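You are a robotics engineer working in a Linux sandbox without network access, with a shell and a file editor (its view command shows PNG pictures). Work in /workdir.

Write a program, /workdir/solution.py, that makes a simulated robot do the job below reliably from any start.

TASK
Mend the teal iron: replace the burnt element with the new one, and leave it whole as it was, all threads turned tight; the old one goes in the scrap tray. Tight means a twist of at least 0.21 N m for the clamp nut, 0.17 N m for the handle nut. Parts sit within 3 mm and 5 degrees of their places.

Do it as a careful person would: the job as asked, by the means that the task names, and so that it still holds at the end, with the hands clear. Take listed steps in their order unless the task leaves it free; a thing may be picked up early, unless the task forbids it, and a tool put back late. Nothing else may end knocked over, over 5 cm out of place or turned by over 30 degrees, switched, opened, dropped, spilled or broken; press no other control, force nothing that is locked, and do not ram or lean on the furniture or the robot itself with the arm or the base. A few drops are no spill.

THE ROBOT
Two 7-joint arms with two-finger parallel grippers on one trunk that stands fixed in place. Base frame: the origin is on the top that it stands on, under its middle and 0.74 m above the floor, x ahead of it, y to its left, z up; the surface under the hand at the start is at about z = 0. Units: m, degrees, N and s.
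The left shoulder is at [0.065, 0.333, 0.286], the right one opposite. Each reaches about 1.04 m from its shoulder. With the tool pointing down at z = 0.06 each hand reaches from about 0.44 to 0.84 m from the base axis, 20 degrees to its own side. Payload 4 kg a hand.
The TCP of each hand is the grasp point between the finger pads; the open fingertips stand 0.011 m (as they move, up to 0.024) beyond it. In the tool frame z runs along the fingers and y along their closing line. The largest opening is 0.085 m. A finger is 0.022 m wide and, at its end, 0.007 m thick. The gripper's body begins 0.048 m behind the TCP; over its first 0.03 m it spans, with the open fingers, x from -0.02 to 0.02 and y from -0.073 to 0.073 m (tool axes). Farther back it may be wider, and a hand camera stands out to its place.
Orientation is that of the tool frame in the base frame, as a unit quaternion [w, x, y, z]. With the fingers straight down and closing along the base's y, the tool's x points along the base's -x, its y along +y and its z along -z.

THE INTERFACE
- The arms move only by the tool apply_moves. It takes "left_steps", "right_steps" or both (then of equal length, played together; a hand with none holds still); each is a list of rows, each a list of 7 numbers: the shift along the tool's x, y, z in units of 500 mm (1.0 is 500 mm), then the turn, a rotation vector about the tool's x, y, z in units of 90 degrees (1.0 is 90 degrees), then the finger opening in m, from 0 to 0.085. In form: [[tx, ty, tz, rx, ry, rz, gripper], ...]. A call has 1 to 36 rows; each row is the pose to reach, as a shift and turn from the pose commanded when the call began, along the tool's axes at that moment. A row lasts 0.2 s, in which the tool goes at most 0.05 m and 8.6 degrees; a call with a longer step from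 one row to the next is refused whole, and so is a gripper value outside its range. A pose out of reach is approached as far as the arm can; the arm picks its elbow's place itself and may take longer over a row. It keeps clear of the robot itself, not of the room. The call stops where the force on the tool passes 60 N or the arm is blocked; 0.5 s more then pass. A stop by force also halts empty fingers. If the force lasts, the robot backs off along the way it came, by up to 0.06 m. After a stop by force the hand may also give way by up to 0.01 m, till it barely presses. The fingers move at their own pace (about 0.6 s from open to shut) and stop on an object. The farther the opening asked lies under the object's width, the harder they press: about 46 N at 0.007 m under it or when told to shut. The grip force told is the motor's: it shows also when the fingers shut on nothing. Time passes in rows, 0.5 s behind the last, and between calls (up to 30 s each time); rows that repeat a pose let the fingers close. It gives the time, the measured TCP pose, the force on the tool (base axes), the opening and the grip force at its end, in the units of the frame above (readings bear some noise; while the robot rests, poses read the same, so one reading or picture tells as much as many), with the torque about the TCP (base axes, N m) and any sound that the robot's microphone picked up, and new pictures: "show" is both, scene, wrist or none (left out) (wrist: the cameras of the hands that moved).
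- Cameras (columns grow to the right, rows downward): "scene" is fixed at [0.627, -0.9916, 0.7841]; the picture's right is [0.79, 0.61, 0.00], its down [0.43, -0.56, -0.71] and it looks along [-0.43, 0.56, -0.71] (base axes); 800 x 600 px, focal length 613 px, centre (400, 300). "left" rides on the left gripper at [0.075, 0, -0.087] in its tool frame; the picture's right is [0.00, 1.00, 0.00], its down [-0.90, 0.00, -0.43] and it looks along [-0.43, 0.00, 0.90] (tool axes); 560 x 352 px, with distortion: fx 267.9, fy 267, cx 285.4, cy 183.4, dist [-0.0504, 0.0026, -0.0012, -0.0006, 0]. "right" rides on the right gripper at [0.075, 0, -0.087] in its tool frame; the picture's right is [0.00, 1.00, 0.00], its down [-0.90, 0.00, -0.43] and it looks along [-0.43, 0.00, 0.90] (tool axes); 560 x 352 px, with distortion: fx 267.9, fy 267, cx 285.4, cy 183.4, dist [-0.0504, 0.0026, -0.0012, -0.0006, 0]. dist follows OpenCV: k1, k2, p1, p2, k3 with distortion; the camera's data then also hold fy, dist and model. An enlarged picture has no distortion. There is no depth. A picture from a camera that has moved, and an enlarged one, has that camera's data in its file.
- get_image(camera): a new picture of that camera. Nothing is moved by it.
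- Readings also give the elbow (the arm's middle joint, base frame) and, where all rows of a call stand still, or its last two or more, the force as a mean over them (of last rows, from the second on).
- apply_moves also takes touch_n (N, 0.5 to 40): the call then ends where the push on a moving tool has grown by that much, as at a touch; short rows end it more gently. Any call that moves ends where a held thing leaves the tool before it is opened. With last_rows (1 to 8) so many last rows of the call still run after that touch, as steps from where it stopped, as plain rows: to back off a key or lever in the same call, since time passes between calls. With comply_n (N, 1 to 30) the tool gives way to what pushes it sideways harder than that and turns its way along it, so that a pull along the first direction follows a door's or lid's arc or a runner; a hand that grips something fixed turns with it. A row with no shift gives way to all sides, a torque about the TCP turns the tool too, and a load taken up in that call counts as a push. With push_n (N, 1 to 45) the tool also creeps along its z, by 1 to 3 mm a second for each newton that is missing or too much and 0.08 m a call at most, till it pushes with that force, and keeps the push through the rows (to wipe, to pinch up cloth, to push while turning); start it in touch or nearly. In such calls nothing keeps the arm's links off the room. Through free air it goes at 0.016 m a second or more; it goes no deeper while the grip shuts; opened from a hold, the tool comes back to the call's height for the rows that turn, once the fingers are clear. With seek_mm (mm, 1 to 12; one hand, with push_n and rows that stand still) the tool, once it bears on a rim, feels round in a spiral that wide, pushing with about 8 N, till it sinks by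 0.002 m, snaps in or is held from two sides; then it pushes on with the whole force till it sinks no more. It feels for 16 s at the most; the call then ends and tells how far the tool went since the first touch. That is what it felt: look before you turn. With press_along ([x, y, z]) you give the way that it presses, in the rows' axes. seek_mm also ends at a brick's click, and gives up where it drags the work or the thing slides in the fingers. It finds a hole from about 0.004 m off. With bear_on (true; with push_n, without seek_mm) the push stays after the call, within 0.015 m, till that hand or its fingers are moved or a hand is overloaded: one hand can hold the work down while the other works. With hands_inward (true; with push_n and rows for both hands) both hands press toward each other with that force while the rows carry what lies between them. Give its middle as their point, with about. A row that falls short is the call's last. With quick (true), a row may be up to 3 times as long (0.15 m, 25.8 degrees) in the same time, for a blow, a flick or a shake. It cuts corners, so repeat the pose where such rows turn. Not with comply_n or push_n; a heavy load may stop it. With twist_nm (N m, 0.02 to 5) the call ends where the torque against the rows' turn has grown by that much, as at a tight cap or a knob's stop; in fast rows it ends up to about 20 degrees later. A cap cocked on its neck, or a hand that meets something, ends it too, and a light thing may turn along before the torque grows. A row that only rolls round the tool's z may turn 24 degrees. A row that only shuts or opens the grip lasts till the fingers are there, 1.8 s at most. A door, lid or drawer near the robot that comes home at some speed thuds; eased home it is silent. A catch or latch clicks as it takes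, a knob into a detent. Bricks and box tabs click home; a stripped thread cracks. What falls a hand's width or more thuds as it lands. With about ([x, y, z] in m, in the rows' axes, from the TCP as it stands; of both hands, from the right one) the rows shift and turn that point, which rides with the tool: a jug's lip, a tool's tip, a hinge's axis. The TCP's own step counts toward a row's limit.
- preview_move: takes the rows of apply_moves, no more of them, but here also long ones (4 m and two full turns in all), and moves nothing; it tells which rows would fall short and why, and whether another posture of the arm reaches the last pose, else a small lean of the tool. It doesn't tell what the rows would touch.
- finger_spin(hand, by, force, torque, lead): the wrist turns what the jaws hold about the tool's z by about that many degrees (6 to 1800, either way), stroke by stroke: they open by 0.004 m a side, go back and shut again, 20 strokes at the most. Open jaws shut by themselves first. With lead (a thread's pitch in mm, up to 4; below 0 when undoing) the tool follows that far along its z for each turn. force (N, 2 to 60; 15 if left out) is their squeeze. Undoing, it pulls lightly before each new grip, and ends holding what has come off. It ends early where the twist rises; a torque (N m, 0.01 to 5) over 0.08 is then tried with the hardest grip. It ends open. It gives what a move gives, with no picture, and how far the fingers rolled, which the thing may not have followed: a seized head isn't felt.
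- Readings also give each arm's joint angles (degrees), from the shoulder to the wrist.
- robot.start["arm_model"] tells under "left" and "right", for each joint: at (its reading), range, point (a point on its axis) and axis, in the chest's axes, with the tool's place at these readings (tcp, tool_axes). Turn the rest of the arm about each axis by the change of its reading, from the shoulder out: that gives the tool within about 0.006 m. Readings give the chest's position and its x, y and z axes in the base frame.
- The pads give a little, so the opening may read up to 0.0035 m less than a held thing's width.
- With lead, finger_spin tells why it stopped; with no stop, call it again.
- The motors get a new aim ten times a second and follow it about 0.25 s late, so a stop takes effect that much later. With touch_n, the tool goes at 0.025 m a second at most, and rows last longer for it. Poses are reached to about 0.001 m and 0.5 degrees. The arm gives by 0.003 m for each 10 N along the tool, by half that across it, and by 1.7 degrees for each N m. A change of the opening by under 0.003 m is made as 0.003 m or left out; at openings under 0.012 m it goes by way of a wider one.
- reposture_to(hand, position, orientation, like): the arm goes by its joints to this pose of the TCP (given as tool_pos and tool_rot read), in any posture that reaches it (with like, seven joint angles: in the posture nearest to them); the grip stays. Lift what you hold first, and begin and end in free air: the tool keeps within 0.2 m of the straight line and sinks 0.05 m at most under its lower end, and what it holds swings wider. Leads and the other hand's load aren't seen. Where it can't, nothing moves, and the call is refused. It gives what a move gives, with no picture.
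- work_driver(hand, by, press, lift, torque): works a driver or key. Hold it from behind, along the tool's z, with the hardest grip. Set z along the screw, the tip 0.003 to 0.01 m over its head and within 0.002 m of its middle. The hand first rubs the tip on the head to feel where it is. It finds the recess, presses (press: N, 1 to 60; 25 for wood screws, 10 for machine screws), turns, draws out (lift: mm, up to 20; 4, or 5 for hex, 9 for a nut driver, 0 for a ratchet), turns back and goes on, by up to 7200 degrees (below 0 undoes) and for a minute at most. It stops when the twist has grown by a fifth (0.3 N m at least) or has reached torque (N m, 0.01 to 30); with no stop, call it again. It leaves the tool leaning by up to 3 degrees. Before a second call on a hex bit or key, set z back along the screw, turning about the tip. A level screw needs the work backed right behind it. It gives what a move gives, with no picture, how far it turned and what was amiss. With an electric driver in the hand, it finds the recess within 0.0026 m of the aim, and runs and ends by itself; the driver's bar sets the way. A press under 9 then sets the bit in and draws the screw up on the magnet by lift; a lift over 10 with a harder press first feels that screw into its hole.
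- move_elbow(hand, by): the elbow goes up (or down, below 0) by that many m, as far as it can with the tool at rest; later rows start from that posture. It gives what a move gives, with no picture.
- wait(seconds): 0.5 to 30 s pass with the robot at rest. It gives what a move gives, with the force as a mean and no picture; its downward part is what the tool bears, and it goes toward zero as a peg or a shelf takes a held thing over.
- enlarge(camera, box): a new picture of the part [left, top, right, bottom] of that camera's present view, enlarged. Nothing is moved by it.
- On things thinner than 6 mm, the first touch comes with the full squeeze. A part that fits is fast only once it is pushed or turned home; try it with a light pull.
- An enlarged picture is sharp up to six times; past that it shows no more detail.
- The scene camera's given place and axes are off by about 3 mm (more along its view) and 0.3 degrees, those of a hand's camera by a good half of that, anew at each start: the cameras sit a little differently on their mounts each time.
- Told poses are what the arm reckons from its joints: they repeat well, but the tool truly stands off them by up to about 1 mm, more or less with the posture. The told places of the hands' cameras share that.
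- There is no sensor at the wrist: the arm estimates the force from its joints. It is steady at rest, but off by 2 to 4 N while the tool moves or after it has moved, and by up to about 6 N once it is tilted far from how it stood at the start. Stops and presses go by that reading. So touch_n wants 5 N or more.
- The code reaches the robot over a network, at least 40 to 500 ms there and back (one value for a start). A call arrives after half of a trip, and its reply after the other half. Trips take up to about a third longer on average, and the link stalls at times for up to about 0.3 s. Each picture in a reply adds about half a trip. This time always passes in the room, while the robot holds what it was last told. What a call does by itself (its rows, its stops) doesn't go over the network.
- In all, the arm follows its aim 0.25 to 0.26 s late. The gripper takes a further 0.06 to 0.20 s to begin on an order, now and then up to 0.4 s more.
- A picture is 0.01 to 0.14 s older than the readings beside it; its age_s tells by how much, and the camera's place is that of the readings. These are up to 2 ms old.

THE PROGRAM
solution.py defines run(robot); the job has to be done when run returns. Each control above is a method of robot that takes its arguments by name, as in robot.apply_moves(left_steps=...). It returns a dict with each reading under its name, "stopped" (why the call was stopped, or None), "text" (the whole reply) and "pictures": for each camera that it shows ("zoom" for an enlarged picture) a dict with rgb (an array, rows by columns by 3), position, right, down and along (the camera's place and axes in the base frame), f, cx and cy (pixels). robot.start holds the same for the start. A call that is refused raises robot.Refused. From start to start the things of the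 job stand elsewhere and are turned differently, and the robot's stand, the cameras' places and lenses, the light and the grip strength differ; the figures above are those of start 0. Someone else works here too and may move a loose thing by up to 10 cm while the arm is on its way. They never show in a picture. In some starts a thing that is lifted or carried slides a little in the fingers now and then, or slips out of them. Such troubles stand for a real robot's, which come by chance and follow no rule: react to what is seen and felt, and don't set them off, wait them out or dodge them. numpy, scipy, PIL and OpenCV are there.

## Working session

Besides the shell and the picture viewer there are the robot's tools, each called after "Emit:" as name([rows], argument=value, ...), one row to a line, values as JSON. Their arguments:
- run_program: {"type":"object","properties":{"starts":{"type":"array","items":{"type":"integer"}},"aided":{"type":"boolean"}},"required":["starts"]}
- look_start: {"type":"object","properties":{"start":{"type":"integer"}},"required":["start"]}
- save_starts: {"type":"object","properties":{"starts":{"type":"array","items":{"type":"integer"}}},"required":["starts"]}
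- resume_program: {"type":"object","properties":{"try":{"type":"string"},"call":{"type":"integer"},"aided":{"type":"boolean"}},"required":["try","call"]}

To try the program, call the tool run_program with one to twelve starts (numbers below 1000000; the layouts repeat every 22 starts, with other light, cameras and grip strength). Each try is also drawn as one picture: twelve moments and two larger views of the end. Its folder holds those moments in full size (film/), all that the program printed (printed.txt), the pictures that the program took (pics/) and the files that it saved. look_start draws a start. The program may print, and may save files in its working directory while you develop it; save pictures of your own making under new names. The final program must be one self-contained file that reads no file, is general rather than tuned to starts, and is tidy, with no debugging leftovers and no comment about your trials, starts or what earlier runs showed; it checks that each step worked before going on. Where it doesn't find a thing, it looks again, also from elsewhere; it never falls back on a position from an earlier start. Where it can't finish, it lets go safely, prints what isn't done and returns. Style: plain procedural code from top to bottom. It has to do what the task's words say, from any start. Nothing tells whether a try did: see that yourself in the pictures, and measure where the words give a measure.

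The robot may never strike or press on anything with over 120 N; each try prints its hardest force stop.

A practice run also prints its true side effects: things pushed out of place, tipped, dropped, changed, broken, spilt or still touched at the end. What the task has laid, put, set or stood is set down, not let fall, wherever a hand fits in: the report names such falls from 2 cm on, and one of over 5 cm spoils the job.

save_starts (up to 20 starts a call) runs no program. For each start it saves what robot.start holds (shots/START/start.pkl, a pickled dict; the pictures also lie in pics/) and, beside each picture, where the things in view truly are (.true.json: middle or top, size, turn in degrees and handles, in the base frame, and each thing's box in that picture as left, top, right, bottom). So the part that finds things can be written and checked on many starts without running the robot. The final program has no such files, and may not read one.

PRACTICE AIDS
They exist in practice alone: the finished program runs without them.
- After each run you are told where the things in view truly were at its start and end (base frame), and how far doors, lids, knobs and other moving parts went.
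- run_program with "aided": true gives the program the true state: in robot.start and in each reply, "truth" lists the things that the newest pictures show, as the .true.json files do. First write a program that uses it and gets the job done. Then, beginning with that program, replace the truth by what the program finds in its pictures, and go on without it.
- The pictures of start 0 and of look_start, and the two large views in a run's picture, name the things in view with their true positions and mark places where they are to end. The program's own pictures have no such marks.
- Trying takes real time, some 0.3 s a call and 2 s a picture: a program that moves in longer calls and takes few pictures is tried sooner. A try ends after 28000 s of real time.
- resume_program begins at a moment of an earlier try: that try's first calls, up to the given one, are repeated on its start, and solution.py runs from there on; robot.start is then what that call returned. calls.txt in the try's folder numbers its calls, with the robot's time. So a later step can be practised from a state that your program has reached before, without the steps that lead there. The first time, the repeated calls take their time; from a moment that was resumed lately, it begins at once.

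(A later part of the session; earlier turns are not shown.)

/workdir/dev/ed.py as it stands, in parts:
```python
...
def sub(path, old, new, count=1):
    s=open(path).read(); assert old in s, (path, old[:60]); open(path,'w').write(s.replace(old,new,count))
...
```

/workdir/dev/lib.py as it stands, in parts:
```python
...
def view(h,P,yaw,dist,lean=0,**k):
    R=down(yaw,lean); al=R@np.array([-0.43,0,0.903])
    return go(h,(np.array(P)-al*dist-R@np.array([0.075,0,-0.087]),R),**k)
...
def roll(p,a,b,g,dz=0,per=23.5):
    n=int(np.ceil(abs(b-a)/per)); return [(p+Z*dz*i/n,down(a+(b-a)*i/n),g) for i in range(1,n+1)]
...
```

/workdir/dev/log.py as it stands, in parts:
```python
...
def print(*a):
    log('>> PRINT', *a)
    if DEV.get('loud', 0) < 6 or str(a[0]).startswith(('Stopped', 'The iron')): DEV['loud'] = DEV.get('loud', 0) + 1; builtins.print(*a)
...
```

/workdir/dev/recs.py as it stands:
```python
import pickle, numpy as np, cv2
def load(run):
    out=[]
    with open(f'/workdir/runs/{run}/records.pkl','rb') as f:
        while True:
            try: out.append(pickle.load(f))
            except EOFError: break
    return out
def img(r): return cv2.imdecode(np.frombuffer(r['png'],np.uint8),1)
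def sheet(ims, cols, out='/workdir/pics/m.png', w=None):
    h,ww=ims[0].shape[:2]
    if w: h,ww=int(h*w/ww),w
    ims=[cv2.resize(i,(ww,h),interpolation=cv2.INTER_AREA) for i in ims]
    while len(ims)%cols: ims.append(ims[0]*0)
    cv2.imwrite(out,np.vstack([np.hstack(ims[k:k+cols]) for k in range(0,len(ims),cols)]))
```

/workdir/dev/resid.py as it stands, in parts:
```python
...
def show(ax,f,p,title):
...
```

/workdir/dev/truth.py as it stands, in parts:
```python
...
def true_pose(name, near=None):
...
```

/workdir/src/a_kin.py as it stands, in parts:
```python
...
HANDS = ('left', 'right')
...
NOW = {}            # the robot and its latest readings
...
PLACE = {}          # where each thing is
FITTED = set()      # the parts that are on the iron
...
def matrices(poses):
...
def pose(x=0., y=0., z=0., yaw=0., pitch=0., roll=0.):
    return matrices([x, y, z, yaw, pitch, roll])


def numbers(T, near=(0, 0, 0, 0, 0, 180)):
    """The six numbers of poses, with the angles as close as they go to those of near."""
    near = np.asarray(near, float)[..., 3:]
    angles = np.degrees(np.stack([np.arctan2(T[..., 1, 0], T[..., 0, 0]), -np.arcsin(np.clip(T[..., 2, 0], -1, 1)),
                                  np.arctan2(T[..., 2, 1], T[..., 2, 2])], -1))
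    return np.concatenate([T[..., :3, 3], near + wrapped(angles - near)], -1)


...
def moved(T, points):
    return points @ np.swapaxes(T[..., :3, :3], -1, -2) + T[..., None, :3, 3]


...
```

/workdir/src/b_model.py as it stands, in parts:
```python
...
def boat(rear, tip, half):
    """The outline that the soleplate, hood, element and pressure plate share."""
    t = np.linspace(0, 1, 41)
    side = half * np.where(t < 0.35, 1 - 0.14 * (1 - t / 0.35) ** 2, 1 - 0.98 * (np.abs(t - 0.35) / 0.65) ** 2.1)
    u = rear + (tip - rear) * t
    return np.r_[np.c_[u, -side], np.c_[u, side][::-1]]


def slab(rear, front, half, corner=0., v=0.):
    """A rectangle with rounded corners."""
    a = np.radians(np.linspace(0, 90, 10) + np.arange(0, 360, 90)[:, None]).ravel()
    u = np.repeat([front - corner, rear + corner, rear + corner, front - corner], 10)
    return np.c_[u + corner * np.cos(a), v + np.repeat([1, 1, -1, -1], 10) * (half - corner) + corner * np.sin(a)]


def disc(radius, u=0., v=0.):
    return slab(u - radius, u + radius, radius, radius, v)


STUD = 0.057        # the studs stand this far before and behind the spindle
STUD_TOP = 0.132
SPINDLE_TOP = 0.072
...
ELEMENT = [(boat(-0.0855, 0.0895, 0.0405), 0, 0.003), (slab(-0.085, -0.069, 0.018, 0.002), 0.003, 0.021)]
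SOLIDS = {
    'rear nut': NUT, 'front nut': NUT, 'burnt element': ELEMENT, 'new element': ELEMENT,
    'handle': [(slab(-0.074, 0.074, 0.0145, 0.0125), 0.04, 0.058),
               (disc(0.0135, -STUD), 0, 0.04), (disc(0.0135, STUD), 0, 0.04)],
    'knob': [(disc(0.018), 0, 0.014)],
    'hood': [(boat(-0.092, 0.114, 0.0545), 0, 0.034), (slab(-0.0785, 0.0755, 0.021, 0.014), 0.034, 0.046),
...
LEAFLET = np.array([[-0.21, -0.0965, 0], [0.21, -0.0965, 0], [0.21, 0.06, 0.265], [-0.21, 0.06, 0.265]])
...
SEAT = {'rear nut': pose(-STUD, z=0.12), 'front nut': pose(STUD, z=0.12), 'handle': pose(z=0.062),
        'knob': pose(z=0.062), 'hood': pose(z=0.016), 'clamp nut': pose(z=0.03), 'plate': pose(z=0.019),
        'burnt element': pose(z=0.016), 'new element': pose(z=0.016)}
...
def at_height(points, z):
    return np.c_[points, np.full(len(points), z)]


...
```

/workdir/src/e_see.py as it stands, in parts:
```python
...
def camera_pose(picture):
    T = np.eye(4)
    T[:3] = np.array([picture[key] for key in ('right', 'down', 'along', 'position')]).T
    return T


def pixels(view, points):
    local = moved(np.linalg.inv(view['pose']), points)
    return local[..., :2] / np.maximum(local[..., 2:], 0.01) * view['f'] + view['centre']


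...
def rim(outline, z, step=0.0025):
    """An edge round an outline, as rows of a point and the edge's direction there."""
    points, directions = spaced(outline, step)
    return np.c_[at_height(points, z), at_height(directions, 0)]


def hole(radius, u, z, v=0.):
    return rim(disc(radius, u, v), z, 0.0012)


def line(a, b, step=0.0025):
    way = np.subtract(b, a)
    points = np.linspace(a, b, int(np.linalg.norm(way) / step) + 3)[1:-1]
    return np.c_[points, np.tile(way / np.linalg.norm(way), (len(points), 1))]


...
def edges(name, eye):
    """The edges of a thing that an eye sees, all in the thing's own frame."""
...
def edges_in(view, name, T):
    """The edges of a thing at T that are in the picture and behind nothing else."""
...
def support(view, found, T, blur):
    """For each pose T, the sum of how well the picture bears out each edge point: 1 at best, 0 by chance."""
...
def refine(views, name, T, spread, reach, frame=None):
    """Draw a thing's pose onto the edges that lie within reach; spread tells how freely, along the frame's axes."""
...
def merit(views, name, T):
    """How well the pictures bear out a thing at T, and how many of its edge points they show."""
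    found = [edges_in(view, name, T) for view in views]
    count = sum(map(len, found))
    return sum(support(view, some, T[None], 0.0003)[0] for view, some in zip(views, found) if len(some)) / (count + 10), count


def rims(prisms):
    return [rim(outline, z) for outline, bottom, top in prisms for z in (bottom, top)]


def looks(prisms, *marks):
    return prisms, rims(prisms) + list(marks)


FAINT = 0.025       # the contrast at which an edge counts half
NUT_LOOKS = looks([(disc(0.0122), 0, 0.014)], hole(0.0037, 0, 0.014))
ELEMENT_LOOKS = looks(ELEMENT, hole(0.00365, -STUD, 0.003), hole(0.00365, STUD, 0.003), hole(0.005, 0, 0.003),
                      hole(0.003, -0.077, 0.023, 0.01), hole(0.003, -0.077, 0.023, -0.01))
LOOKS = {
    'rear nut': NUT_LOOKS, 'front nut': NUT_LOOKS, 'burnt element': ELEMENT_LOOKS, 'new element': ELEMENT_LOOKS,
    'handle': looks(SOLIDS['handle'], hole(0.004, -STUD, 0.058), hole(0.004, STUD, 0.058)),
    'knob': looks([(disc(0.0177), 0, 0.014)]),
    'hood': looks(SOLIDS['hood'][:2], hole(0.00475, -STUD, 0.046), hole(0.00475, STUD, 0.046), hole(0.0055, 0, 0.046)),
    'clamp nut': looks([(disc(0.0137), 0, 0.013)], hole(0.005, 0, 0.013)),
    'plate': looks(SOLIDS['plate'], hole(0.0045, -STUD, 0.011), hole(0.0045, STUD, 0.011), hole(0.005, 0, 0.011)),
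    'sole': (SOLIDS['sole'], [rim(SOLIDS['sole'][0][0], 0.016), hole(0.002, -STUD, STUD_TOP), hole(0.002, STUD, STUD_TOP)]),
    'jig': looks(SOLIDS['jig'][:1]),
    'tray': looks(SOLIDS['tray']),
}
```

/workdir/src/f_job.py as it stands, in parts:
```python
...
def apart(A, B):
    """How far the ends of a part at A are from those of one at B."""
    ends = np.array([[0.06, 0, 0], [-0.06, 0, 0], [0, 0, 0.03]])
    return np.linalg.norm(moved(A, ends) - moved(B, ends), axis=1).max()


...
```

View /workdir/pics/m.png

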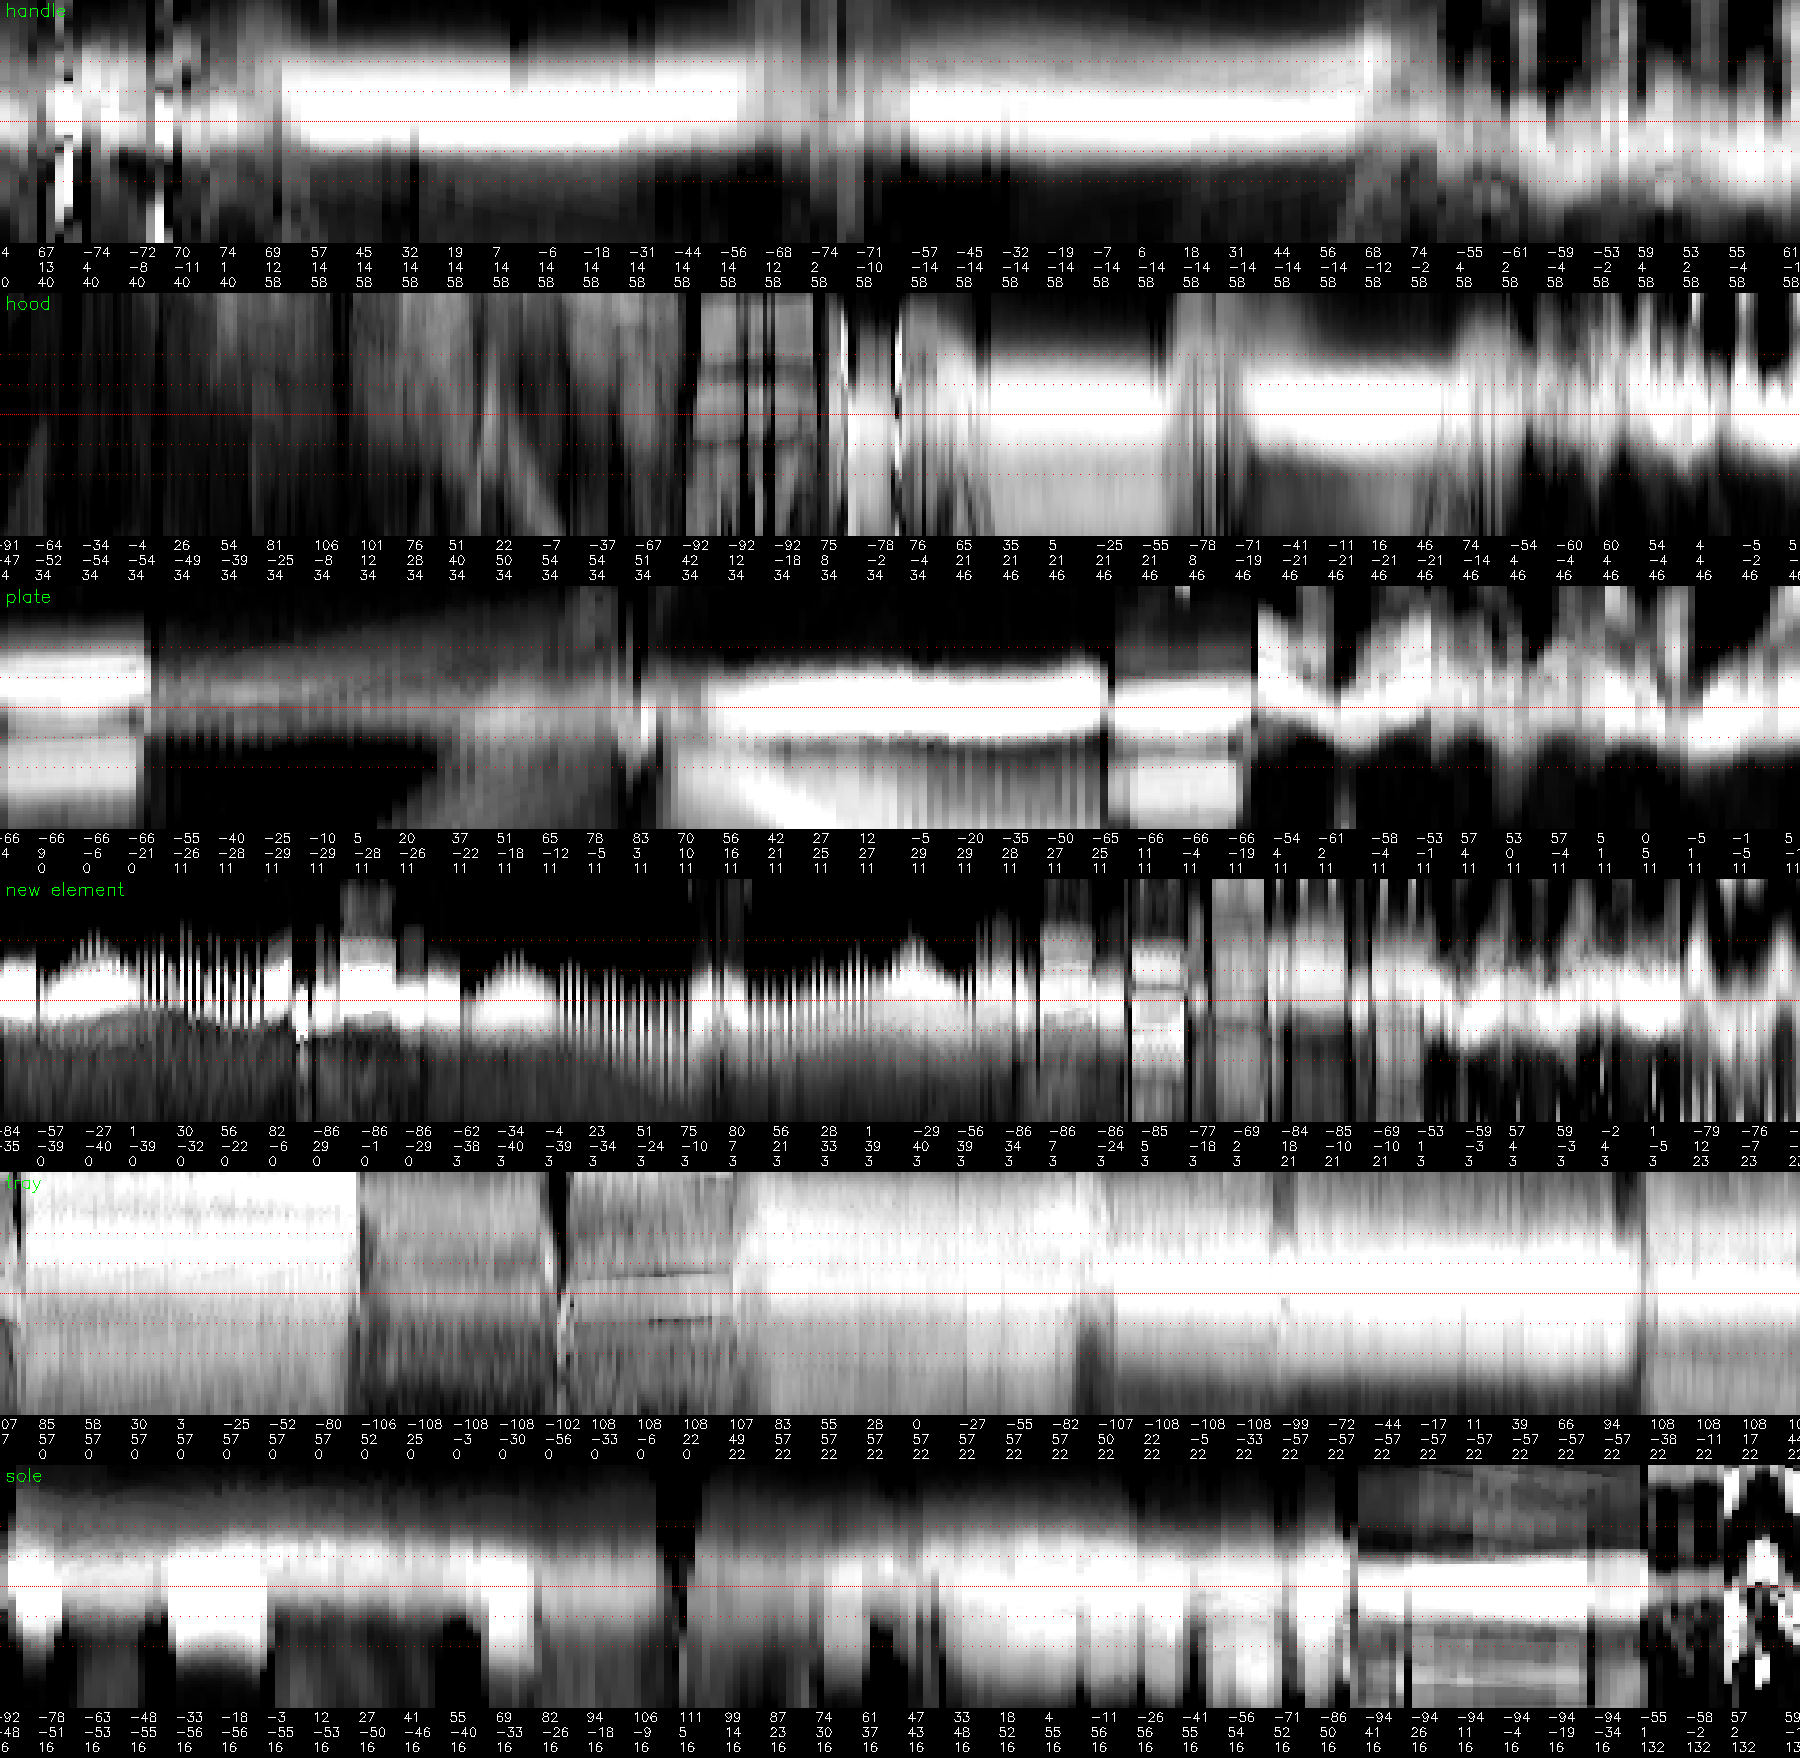

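```bash
cd /workdir && cat dev/ed.py && python - <<'E'
exec(open('dev/ed.py').read())
E_='src/e_see.py'
s=open(E_).read()
a=s.index('def rims(prisms):')
s=s[:a]+'''def looks(prisms, *marks):
    """A thing's prisms and its edges: their rims, and the marks."""
    return prisms, [rim(outline, z) for outline, bottom, top in prisms for z in (bottom, top)] + list(marks)


def stacked(*names):
    """The looks of parts as they sit on the iron."""
    prisms, marks = [], []
    for name in names:
        shift = SEAT[name][:3, 3] if name in SEAT else np.zeros(3)
        prisms += [(outline + shift[:2], bottom + shift[2], top + shift[2]) for outline, bottom, top in LOOKS[name][0]]
        marks += [mark + np.r_[shift, 0, 0, 0] for mark in LOOKS[name][1]]
    return prisms, marks


FAINT = 0.025       # the contrast at which an edge counts half
NUT_LOOKS = looks([(disc(0.0122), 0, 0.014)], hole(0.0037, 0, 0.014))
ELEMENT_LOOKS = looks(ELEMENT, hole(0.0038, -STUD, 0.003), hole(0.0038, STUD, 0.003), hole(0.005, 0, 0.003),
                      hole(0.0028, -0.077, 0.023, 0.01), hole(0.0028, -0.077, 0.023, -0.01))
LOOKS = {
    'rear nut': NUT_LOOKS, 'front nut': NUT_LOOKS, 'burnt element': ELEMENT_LOOKS, 'new element': ELEMENT_LOOKS,
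    'handle': looks(SOLIDS['handle'], hole(0.0044, -STUD, 0.058), hole(0.0044, STUD, 0.058)),
    'knob': looks([(disc(0.0177), 0, 0.014)]),
    'hood': ([(SOLIDS['hood'][0][0], 0, 0.002), (boat(-0.088, 0.104, 0.05), 0.002, 0.028), SOLIDS['hood'][1]],
             [rim(SOLIDS['hood'][0][0], 0.001, 0.005), rim(SOLIDS['hood'][1][0], 0.046), rim(SOLIDS['hood'][1][0], 0.034),
              hole(0.00475, -STUD, 0.046), hole(0.00475, STUD, 0.046), hole(0.0055, 0, 0.046)]),
    'clamp nut': looks([(disc(0.0137), 0, 0.013)], hole(0.005, 0, 0.013)),
    'plate': looks(SOLIDS['plate'], hole(0.0045, -STUD, 0.011), hole(0.0045, STUD, 0.011), hole(0.005, 0, 0.011)),
    'sole': ([SOLIDS['sole'][0], (disc(0.0025), 0.016, SPINDLE_TOP), *SOLIDS['sole'][2:]],
             [rim(boat(-0.0935, 0.1152, 0.0557), 0.016), rim(disc(0.002), SPINDLE_TOP, 0.0007),
              rim(disc(0.002, -STUD), STUD_TOP, 0.0005), rim(disc(0.002, STUD), STUD_TOP, 0.0005)]),
    'jig': looks([(slab(-0.1215, 0.13, 0.08), 0, 0.008)]),
    'tray': looks([(slab(-0.107, 0.107, 0.057, 0.012), 0, 0.022)]),
    'leaflet': ([], [line(a, b, 0.006) for a, b in zip(LEAFLET, np.roll(LEAFLET, 1, 0))]),
}
LOOKS['nuts'] = stacked('rear nut', 'front nut')
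LOOKS['iron'] = stacked('jig', 'hood', 'handle', 'rear nut', 'front nut')


def around(T, reach, turn, step):
    """A grid of poses, shifted and turned from T in the level."""
    shifts, yaws = (np.arange(-(span // by), span // by + 1) * by for span, by in ((reach, step), (turn, 800 * step)))
    poses = np.tile(matrices(np.outer(yaws, [0, 0, 0, 1, 0, 0])) @ T, (len(shifts), len(shifts), 1, 1, 1))
    poses[..., :3, 3] = T[:3, 3] + np.stack(np.meshgrid(shifts, shifts, [0]), -1)
    return poses.reshape(-1, 4, 4)


def likeliest(view, found, poses, blur, count):
    """A few of the poses, all well apart, that a picture bears out best; the worst are sifted out on few edges."""
    at = pixels(view, poses[:, :3, 3])
    poses = poses[((at > -0.2 * view['size']) & (at < 1.2 * view['size'])).all(1)]
    for points, kept in ((24, 6000), (150, 400)):
        if len(poses) and len(found):
            poses = poses[np.argsort(-support(view, found[::len(found) // points + 1], poses, blur))[:kept]]
    best = []
    for T in poses:
        if len(best) < count and all(apart(T, other) > 4 * blur for other in best):
            best.append(T)
    return best
'''
open(E_,'w').write(s)
E
cat >> dev/see.py <<'E'
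exec(open('/workdir/src/f_job.py').read())
MOUNTS=pickle.load(open('/tmp/mounts.pkl','rb'))
def fix_of(run): return {h:MOUNTS[run,h][0] for h in HANDS if (run,h) in MOUNTS}
def start_view(k,cam='scene'):
    d=json.load(open(f'/workdir/shots/{k}/pics/000_{cam}.json')); rgb=cv2.imread(f'/workdir/shots/{k}/pics/000_{cam}.png')[...,::-1].copy()
    if 'dist' in d: rgb=cv2.undistort(rgb,np.array([[d['f'],0,d['cx']],[0,d['f'],d['cy']],[0,0,1]]),np.array(d['dist']))
    NOW['truth']=[t for c in ('scene','left','right') for t in json.load(open(f'/workdir/shots/{k}/pics/000_{c}.true.json'))['things']]
    PLACE.clear(); FITTED.clear()
    return dict(camera=cam,pose=camera_pose(d),f=d['f'],centre=np.array([d['cx'],d['cy']]),size=np.array(rgb.shape[1::-1]),rgb=rgb,screens=[])
E
cat > dev/z.py <<'E'
from see import *
ims=[cv2.imread(f'/workdir/shots/{k}/pics/000_scene.png') for k in range(22)]
for k,i in enumerate(ims): cv2.putText(i,str(k),(10,50),0,1.6,(0,0,255),3)
sheet(ims,5,w=400)
E
python dev/z.py
```

```text
A,B,C,D,E,F=['/workdir/src/'+n for n in ('a_kin.py','b_model.py','c_plan.py','d_move.py','e_see.py','f_job.py')]
def sub(path, old, new, count=1):
    s=open(path).read(); assert old in s, (path, old[:60]); open(path,'w').write(s.replace(old,new,count))
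def cut(path, start, end, new=''):
    s=open(path).read(); a=s.index(start); b=s.index(end,a) if end else len(s); open(path,'w').write(s[:a]+new+s[b:])
```

View /workdir/pics/m.png

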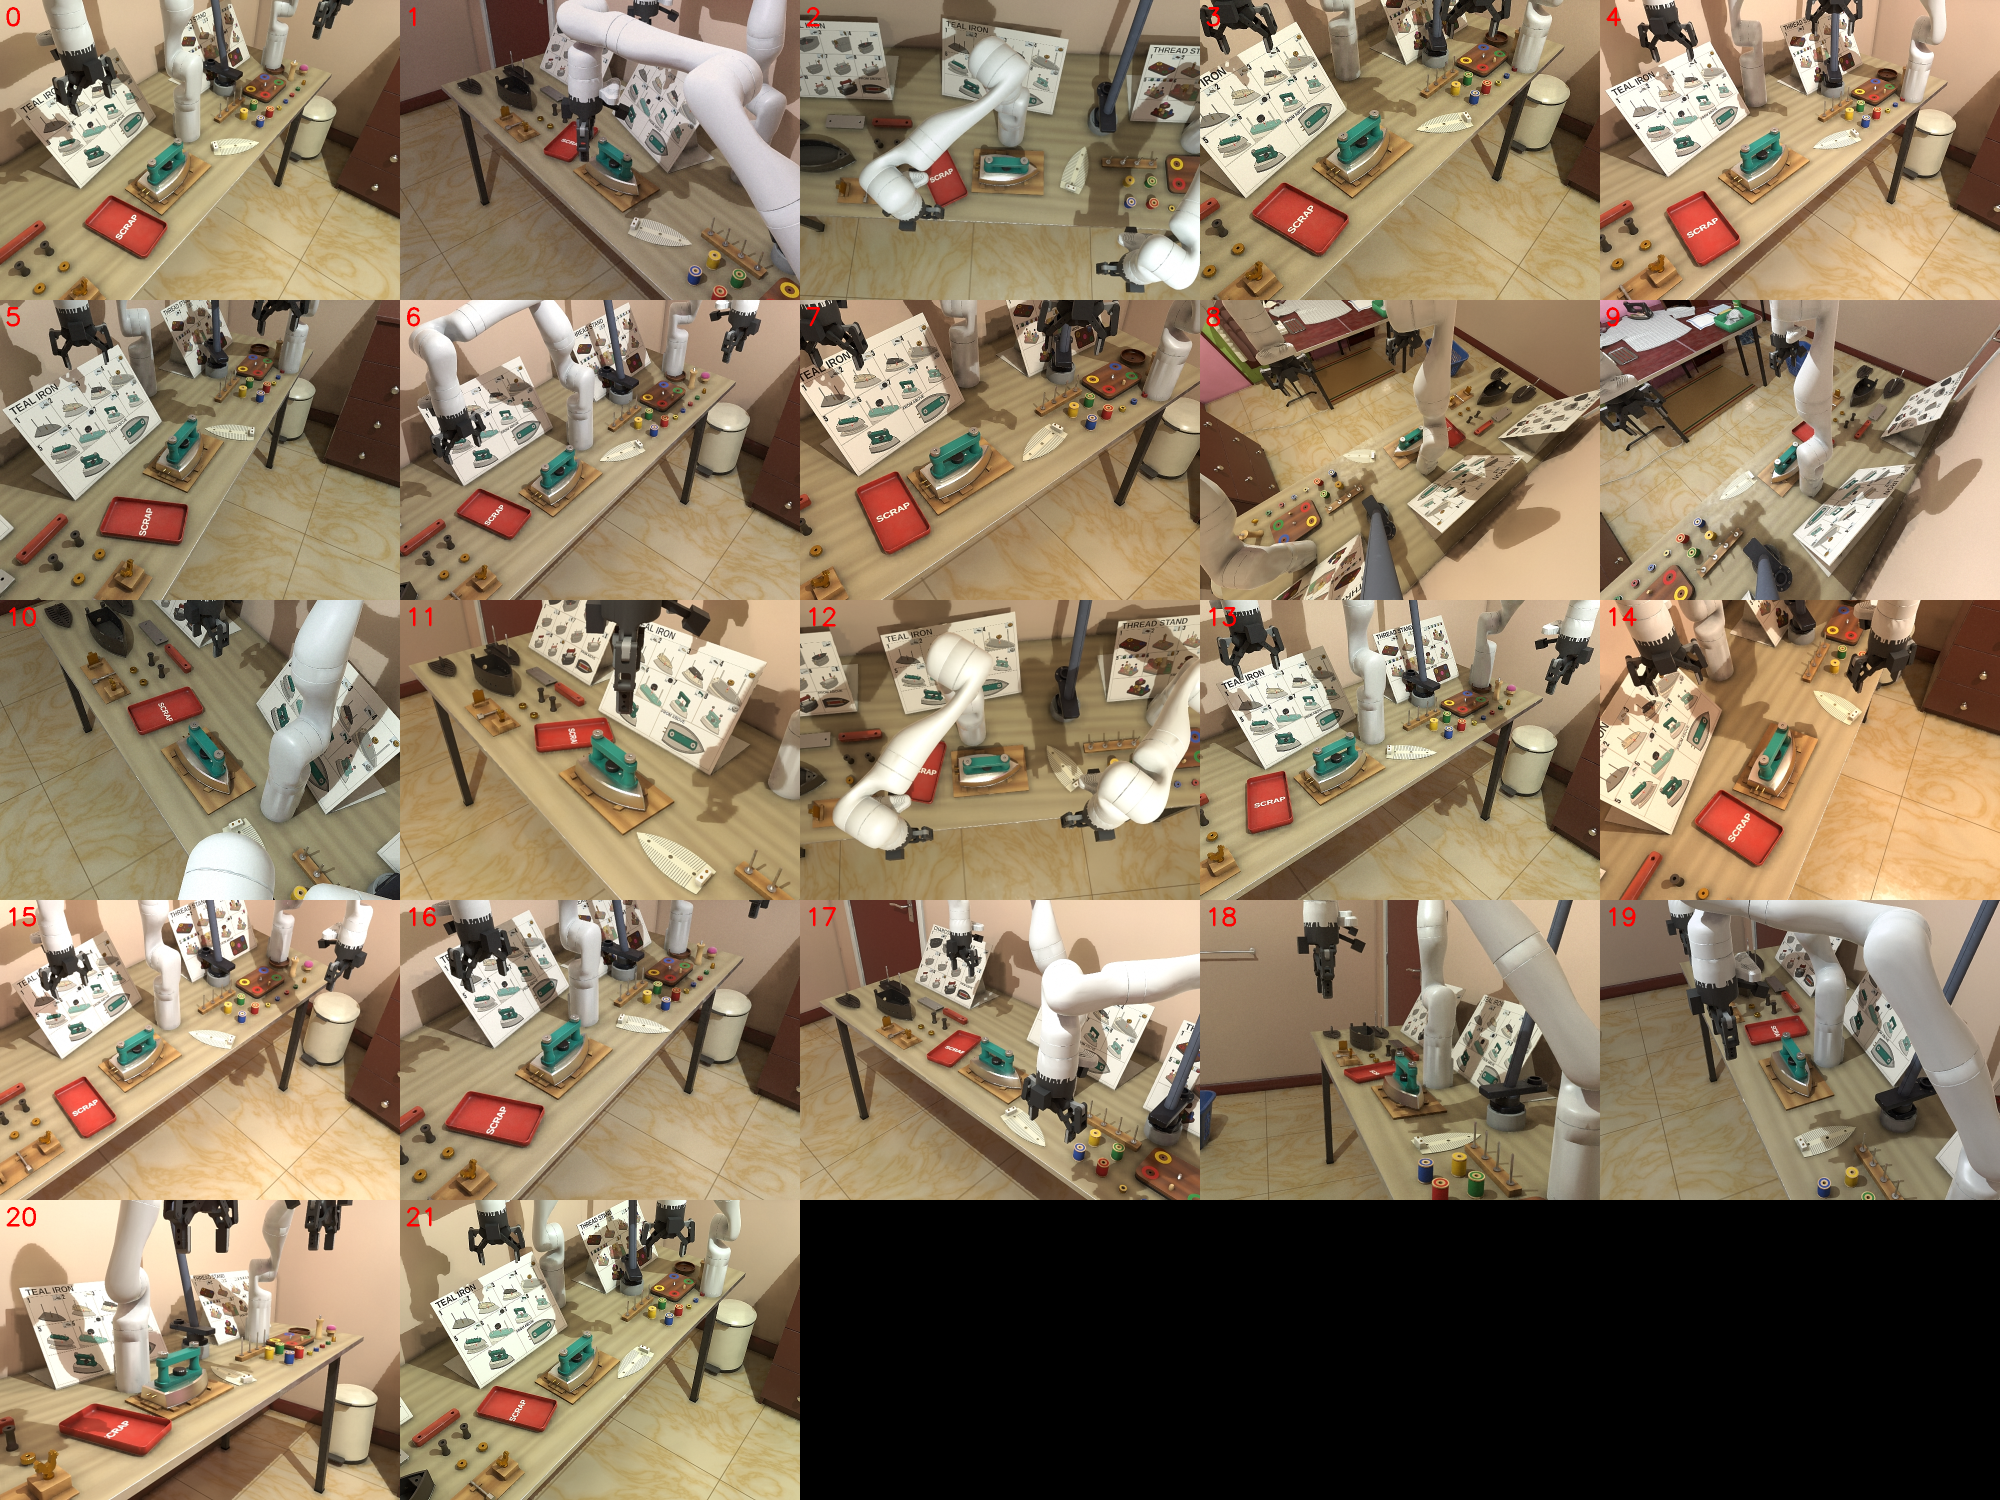

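```bash
cd /workdir && cat >> src/e_see.py <<'E'


def teal_at(view, points):
    """Whether the picture is teal at the points."""
    red, green, blue = np.moveaxis(cv2.GaussianBlur(view['rgb'].astype(np.float32), (0, 0), 1), -1, 0)
    teal = ((green > 1.25 * red + 4) & (blue > 0.6 * green) & (blue < 1.2 * green)).astype(np.uint8)
    return cv2.remap(teal, pixels(view, points).astype(np.float32), None, cv2.INTER_NEAREST) > 0


def find_iron(view):
    """The pose of the whole iron on its jig that a picture bears out best, and how well."""
    spots = np.stack(np.meshgrid(np.arange(-0.3, 0.95, 0.008), np.arange(-0.95, 0.95, 0.008), [0]), -1)[:, :, 0]
    bar, scored = at_height([[u, 0] for u in np.linspace(-0.04, 0.04, 5)], 0.113), []
    for yaw in range(0, 360, 8):
        some = spots[sum(teal_at(view, spots + point) for point in moved(pose(yaw=yaw), bar)) >= 4]
        for cell in np.unique(some // 0.2, axis=0):
            poses = matrices([[*spot, yaw, 0, 0] for spot in some[(some // 0.2 == cell).all(1)]])
            found = edges('iron', moved(np.linalg.inv(poses[0]), view['pose'][None, :3, 3])[0])[::4]
            scores = support(view, found, poses, 0.003) / len(found)
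            scored.append((scores.max(), poses[scores.argmax()]))
    fits = [refine([view], 'iron', T, LEVEL * 4, 0.008) for _, T in sorted(scored, key=lambda pair: -pair[0])[:6]]
    return max(((merit([view], 'iron', T), T) for T in fits), key=lambda pair: pair[0], default=(0, None))
E
python - <<'E'
exec(open('dev/ed.py').read())
sub(E,'''    """How well the pictures bear out a thing at T, and how many of its edge points they show."""
    found = [edges_in(view, name, T) for view in views]
    count = sum(map(len, found))
    return sum(support(view, some, T[None], 0.0003)[0] for view, some in zip(views, found) if len(some)) / (count + 10), count
''','''    """How well the pictures bear out a thing at T; the less of it they show, the less that can be."""
    found = [edges_in(view, name, T) for view in views]
    total = sum(support(view, some, T[None], 0.0003)[0] for view, some in zip(views, found) if len(some))
    return total / (sum(map(len, found)) + sum(map(len, LOOKS[name][1])) / 20)
''')
sub(E,'''FAINT = 0.025 ''','''LEVEL = np.array([0.003, 0.003, 0, 2, 0, 0])        # how freely a fit moves a thing that lies level, or a loose one
LOOSE = np.array([0.003, 0.003, 0.003, 3, 3, 3])
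FAINT = 0.025 ''')
E
cat > dev/z.py <<'E'
from see import *
for k in map(int,sys.argv[1:]):
    out=[]
    for cam in ('scene','left','right'):
        v=start_view(k,cam); S=true_pose('sole')[0]; t=time.time()
        m,T=find_iron(v)
        out.append('%s %.2f %s %.1fs'%(cam[0],m,'-' if T is None else ((numbers(np.linalg.inv(S)@T,(0,)*6))*[1000,1000,0,1,0,0])[[0,1,3]].round(0),time.time()-t))
    print(k,' | '.join(out),flush=True)
E
python dev/z.py $(seq 0 21)
```

```text
0 s 0.58 [ 2.  5. -0.] 4.9s | l 0.00 - 0.9s | r 0.31 [-0.  9. -3.] 2.7s
1 s 0.56 [ 5. -5. -0.] 6.7s | l 0.43 [ 8. -1.  1.] 3.5s | r 0.33 [0. 8. 7.] 2.0s
2 s 0.55 [ 3. -4. -0.] 3.9s | l 0.00 - 1.3s | r 0.00 - 1.3s
3 s 0.60 [3. 7. 0.] 5.5s | l 0.55 [-1. -2.  0.] 3.2s | r 0.37 [-1.  8.  0.] 2.2s
4 s 0.60 [-1. -2.  0.] 4.4s | l 0.56 [2. 3. 0.] 2.7s | r 0.47 [ 3. -1.  0.] 3.1s
5 s 0.59 [5. 1. 0.] 5.7s | l 0.47 [-2. -2. -0.] 3.3s | r 0.47 [ 2.  1. -0.] 3.7s
6 s 0.57 [-9.  0.  0.] 5.8s | l 0.00 - 1.0s | r 0.55 [-2.  1. -1.] 2.6s
7 s 0.60 [-4.  0.  0.] 3.8s | l 0.53 [3. 5. 0.] 2.1s | r 0.31 [ -3.   9. 177.] 2.2s
8 s 0.45 [ 2. -4. -0.] 4.7s | l 0.00 - 1.3s | r 0.00 - 1.2s
9 s 0.43 [-0.  4. -0.] 3.7s | l 0.00 - 0.9s | r 0.00 - 0.9s
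10 s 0.47 [-2. -4. -2.] 4.0s | l 0.00 - 1.2s | r 0.53 [-1.  0. -0.] 3.4s
11 s 0.61 [ 4. -2. -0.] 6.3s | l 0.51 [ 2.  3. -0.] 2.9s | r 0.29 [-0.  8.  9.] 2.1sTraceback (most recent call last):
    m, n = a.shape[-2:]
    ^^^^
ValueError: not enough values to unpack (expected 2, got 0)

During handling of the above exception, another exception occurred:

Traceback (most recent call last):
  File "/workdir/dev/z.py", line 7, in <module>
    out.append('%s %.2f %s %.1fs'%(cam[0],m,'-' if T is None else ((numbers(np.linalg.inv(S)@T,(0,)*6))*[1000,1000,0,1,0,0])[[0,1,3]].round(0),time.time()-t))
                                                                            ~~~~~~~~~~~~~^^^
numpy.linalg.LinAlgError: 0-dimensional array given. Array must be at least two-dimensional
```

Emit:
save_starts(starts=[100,101,102,103,104,105,106,107,108,109,110,111,112,113,114,115,116,117,118,119])

```text
shots/100: start.pkl, pics/000_scene.true.json, pics/000_right.true.json, pics/000_left.true.json
shots/101: start.pkl, pics/000_scene.true.json, pics/000_right.true.json, pics/000_left.true.json
shots/102: start.pkl, pics/000_scene.true.json, pics/000_right.true.json, pics/000_left.true.json
shots/103: start.pkl, pics/000_scene.true.json, pics/000_right.true.json, pics/000_left.true.json
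shots/104: start.pkl, pics/000_scene.true.json, pics/000_right.true.json, pics/000_left.true.json
shots/105: start.pkl, pics/000_scene.true.json, pics/000_right.true.json, pics/000_left.true.json
shots/106: start.pkl, pics/000_scene.true.json, pics/000_right.true.json, pics/000_left.true.json
shots/107: start.pkl, pics/000_scene.true.json, pics/000_right.true.json, pics/000_left.true.json
shots/108: start.pkl, pics/000_scene.true.json, pics/000_right.true.json, pics/000_left.true.json
shots/109: start.pkl, pics/000_scene.true.json, pics/000_right.true.json, pics/000_left.true.json
shots/110: start.pkl, pics/000_scene.true.json, pics/000_right.true.json, pics/000_left.true.json
shots/111: start.pkl, pics/000_scene.true.json, pics/000_right.true.json, pics/000_left.true.json
shots/112: start.pkl, pics/000_scene.true.json, pics/000_right.true.json, pics/000_left.true.json
shots/113: start.pkl, pics/000_scene.true.json, pics/000_right.true.json, pics/000_left.true.json
shots/114: start.pkl, pics/000_scene.true.json, pics/000_right.true.json, pics/000_left.true.json
shots/115: start.pkl, pics/000_scene.true.json, pics/000_right.true.json, pics/000_left.true.json
shots/116: start.pkl, pics/000_scene.true.json, pics/000_right.true.json, pics/000_left.true.json
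shots/117: start.pkl, pics/000_scene.true.json, pics/000_right.true.json, pics/000_left.true.json
shots/118: start.pkl, pics/000_scene.true.json, pics/000_right.true.json, pics/000_left.true.json
shots/119: start.pkl, pics/000_scene.true.json, pics/000_right.true.json, pics/000_left.true.json
```

```bash
cd /workdir && cat > dev/z.py <<'E'
from see import *
for k in map(int,sys.argv[1:]):
    out=[]
    for cam in ('scene','left','right'):
        v=start_view(k,cam); S=true_pose('hood')[0]; t=time.time()
        if S is None: S=true_pose('handle')[0]
        if S is None: S=np.eye(4)
        m,T=find_iron(v)
        out.append('%s %.2f %s %.1fs'%(cam[0],m,'-' if T is None else ((numbers(np.linalg.inv(S)@T,(0,)*6))*[1000,1000,0,1,0,0])[[0,1,3]].round(0),time.time()-t))
    print(k,' | '.join(out),flush=True)
E
python dev/z.py $(seq 12 21) $(seq 100 119); tail -14 /tmp/o1.txt
```

```text
12 s 0.58 [-3.  2.  1.] 4.6s | l 0.00 - 1.5s | r 0.00 - 1.3s
13 s 0.60 [-1.  2. -0.] 6.5s | l 0.00 - 1.0s | r 0.49 [-1.  2. -1.] 2.7s
14 s 0.59 [ 3. -0.  0.] 4.2s | l 0.53 [1. 1. 0.] 3.0s | r 0.34 [-0.  9.  1.] 2.8s
15 s 0.59 [ 0. -1. -0.] 6.5s | l 0.00 - 1.3s | r 0.38 [   9.    3. -179.] 3.2s
16 s 0.56 [-0.  0.  0.] 7.4s | l 0.00 - 1.4s | r 0.50 [-1.  0. -1.] 3.2s
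17 s 0.53 [-7. -5.  1.] 5.9s | l 0.00 - 1.4s | r 0.62 [ 3. -4. -0.] 3.8s
18 s 0.55 [ 13. -14.   0.] 5.0s | l 0.00 - 1.0s | r 0.00 - 1.0s
19 s 0.59 [-8. -4.  0.] 5.2s | l 0.00 - 1.2s | r 0.00 - 1.3s
20 s 0.55 [-3.  2.  1.] 6.8s | l 0.00 - 1.3s | r 0.00 - 1.3s
21 s 0.56 [ 3. -5. -0.] 5.7s | l 0.54 [ 2.  3. -0.] 2.8s | r 0.25 [-7. 13. -6.] 2.4s
100 s 0.61 [2. 2. 0.] 4.7s | l 0.00 - 1.3s | r 0.00 - 1.3s
101 s 0.55 [ 7. -5. -1.] 6.3s | l 0.00 - 1.6s | r 0.38 [ 5.  0. -1.] 3.1s
102 s 0.59 [2. 2. 0.] 5.8s | l 0.40 [ 8. -2.  1.] 4.9s | r 0.28 [-1. 10.  1.] 3.4s
103 s 0.59 [1. 1. 0.] 7.8s | l 0.00 - 2.0s | r 0.48 [ 1.  1. -1.] 3.6s
104 s 0.56 [-7.  7.  2.] 6.2s | l 0.00 - 1.4s | r 0.58 [ 4. -1. -1.] 3.4s
105 s 0.57 [-4. -3. -0.] 4.5s | l 0.00 - 1.3s | r 0.38 [   8.    1. -179.] 3.2s
106 s 0.60 [-9.  6.  0.] 8.4s | l 0.00 - 1.5s | r 0.00 - 1.5s
107 s 0.61 [13.  1. -0.] 8.9s | l 0.00 - 1.6s | r 0.00 - 1.6s
108 s 0.54 [ 2. -4.  0.] 7.8s | l 0.00 - 1.8s | r 0.00 - 1.7s
109 s 0.60 [ 1.  5. -0.] 8.6s | l 0.54 [3. 1. 0.] 6.3s | r 0.13 [-26.  76.   1.] 4.1s
110 s 0.59 [7. 2. 0.] 7.2s | l 0.00 - 1.7s | r 0.51 [-1.  1. -0.] 4.0s
111 s 0.58 [ 3. -3. -0.] 7.5s | l 0.49 [2. 2. 1.] 3.2s | r 0.15 [-18.  71.  17.] 3.4s
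112 s 0.60 [12. -7. -0.] 6.9s | l 0.00 - 1.8s | r 0.00 - 1.6s
113 s 0.56 [-9. 12.  1.] 6.8s | l 0.44 [-1. -2.  1.] 3.8s | r 0.33 [-3.  7. -0.] 3.9s
114 s 0.51 [-8. -6. -0.] 8.7s | l 0.54 [ 0. -1. -0.] 3.9s | r 0.14 [-26.  76.   2.] 3.2s
115 s 0.59 [ 1. -4.  0.] 8.9s | l 0.53 [ 3.  3. -0.] 3.5s | r 0.34 [-3.  9. -0.] 3.5s
116 s 0.59 [ 5.  7. -0.] 6.3s | l 0.00 - 1.5s | r 0.52 [ 1.  1. -0.] 3.0s
117 s 0.59 [ 2.  4. -0.] 5.4s | l 0.51 [-2. -1. -0.] 3.2s | r 0.40 [ 1.  5. -6.] 3.1s
118 s 0.55 [ 1.  1. -0.] 5.7s | l 0.00 - 1.6s | r 0.00 - 1.6s
119 s 0.58 [-0. 10. -1.] 7.8s | l 0.00 - 1.9s | r 0.00 - 2.1s
8 77s STAGE new ele:l l-0 t118 z0.04b(0.21,0.06,80) spots 62s <hold r (-0.05,0.00,-180) l-45 o0.024> knob:l l24 t0 z0.15(0.32,-0.05,0) [clamp l l-0 s80] burnt e:r l-24 t-90 z0.15(-0.22,0.00,-90) new ele:r l24 t-80 z0.15
9 95s STAGE new ele:l l-0 t89 z0.04(0.21,0.06,80) spots 80s <hold r (-0.05,0.00,-180) l-45 o0.024> knob:l l24 t0 z0.15(0.32,-0.05,0) burnt e:r l-24 t85 z0.15b(-0.21,-0.02,85) new ele:r l-24 t-80 z0.15
10 21s STAGE new ele:r l28 t7 z0.15b(-0.01,0.15,0) spots 9s <hold l (0.04,-0.02,140) l55 o0> burnt e:r l-18 t82 z0.15(-0.24,0.01,82) new ele:r l12 t0 z0.15
11 20s spots 6s <hold l (0.05,0.00,0) l-45 o0.024> burnt e:r l-18 t-118 z0.15(-0.23,0.05,-118) new ele:r l12 t173 z0.15
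12 57s spots 35s <hold r (-0.05,-0.00,-180) l-45 o0.024> knob:l l24 t0 z0.15(0.17,0.06,0) [clamp l l-0 s80] burnt e:r l-30 t73 z0.15b(-0.21,0.02,73) LATE STAGE new ele:r l-0 t-120 z0.10b(-0.17,-0.15,0) new ele:r l30 t0 z0.15 [clamp l l-0 s80]
13 31s STAGE new ele:l*** l-13 t44 z0.04(0.25,-0.07,0) spots 20s <hold l (0.04,-0.02,140) l55 o0> burnt e:r l-18 t68 z0.15(-0.22,0.03,68) new ele:r l30 t0 z0.15
14 18s spots 6s <hold l (0.05,0.00,0) l-45 o0.024> burnt e:r l-18 t-99 z0.15(-0.21,0.01,-99) new ele:r l12 t-72 z0.15
15 16s spots 7s <hold l (0.04,-0.02,140) l55 o0> burnt e:r l-18 t86 z0.15(-0.25,-0.04,86) new ele:r l12 t-119 z0.15b
16 25s STAGE new ele:r l-26 t53 z0.15b(-0.14,0.15,-20) spots 14s <hold l (0.04,-0.02,140) l55 o0> burnt e:r l-18 t112 z0.15(-0.26,-0.00,112) new ele:r l12 t20 z0.15
17 16s spots 5s <hold l (0.04,-0.02,140) l55 o0> burnt e:r l-18 t-75 z0.15(-0.23,0.01,-75) new ele:r l-24 t11 z0.15
18 64s spots 44s rear nu:l l-24 t0 z0.15b(-0.01,0.12,0) <hold r (-0.05,0.00,0) l55 o0.024> knob:l l24 t-90 z0.09b(0.19,0.06,-90) burnt e:r l44 t104 z0.15b(-0.25,-0.03,104) NO DIRECT new element (0.29,0.01,93) rear nu:l* l-24 t0 z0.15b
19 50s spots 30s rear nu:l l-24 t45 z0.15(-0.16,-0.02,45) front n:l* l-24 t0 z0.15(-0.17,-0.07,0) <hold r (-0.05,-0.00,-180) l-45 o0.024> knob:l l24 t0 z0.09(-0.11,-0.12,0) [clamp l* l-0 s80] burnt e:r l-30 t85 z0.15b(-0.26,0.04,85) new ele:r l-30 t-90 z0.15 [clamp l l-0 s80]
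20 71s spots 32s <hold r (-0.05,-0.00,-180) l-45 o0.024> [clamp l l-0 s80] burnt e:r l-30 t-74 z0.15(-0.22,-0.02,-74) new ele:r l30 t-76 z0.15 [clamp l l-0 s80]
21 16s spots 5s <hold l (0.05,0.00,0) l-45 o0.024> burnt e:r l-18 t-71 z0.15(-0.23,0.04,-71) new ele:r l12 t178 z0.15
```

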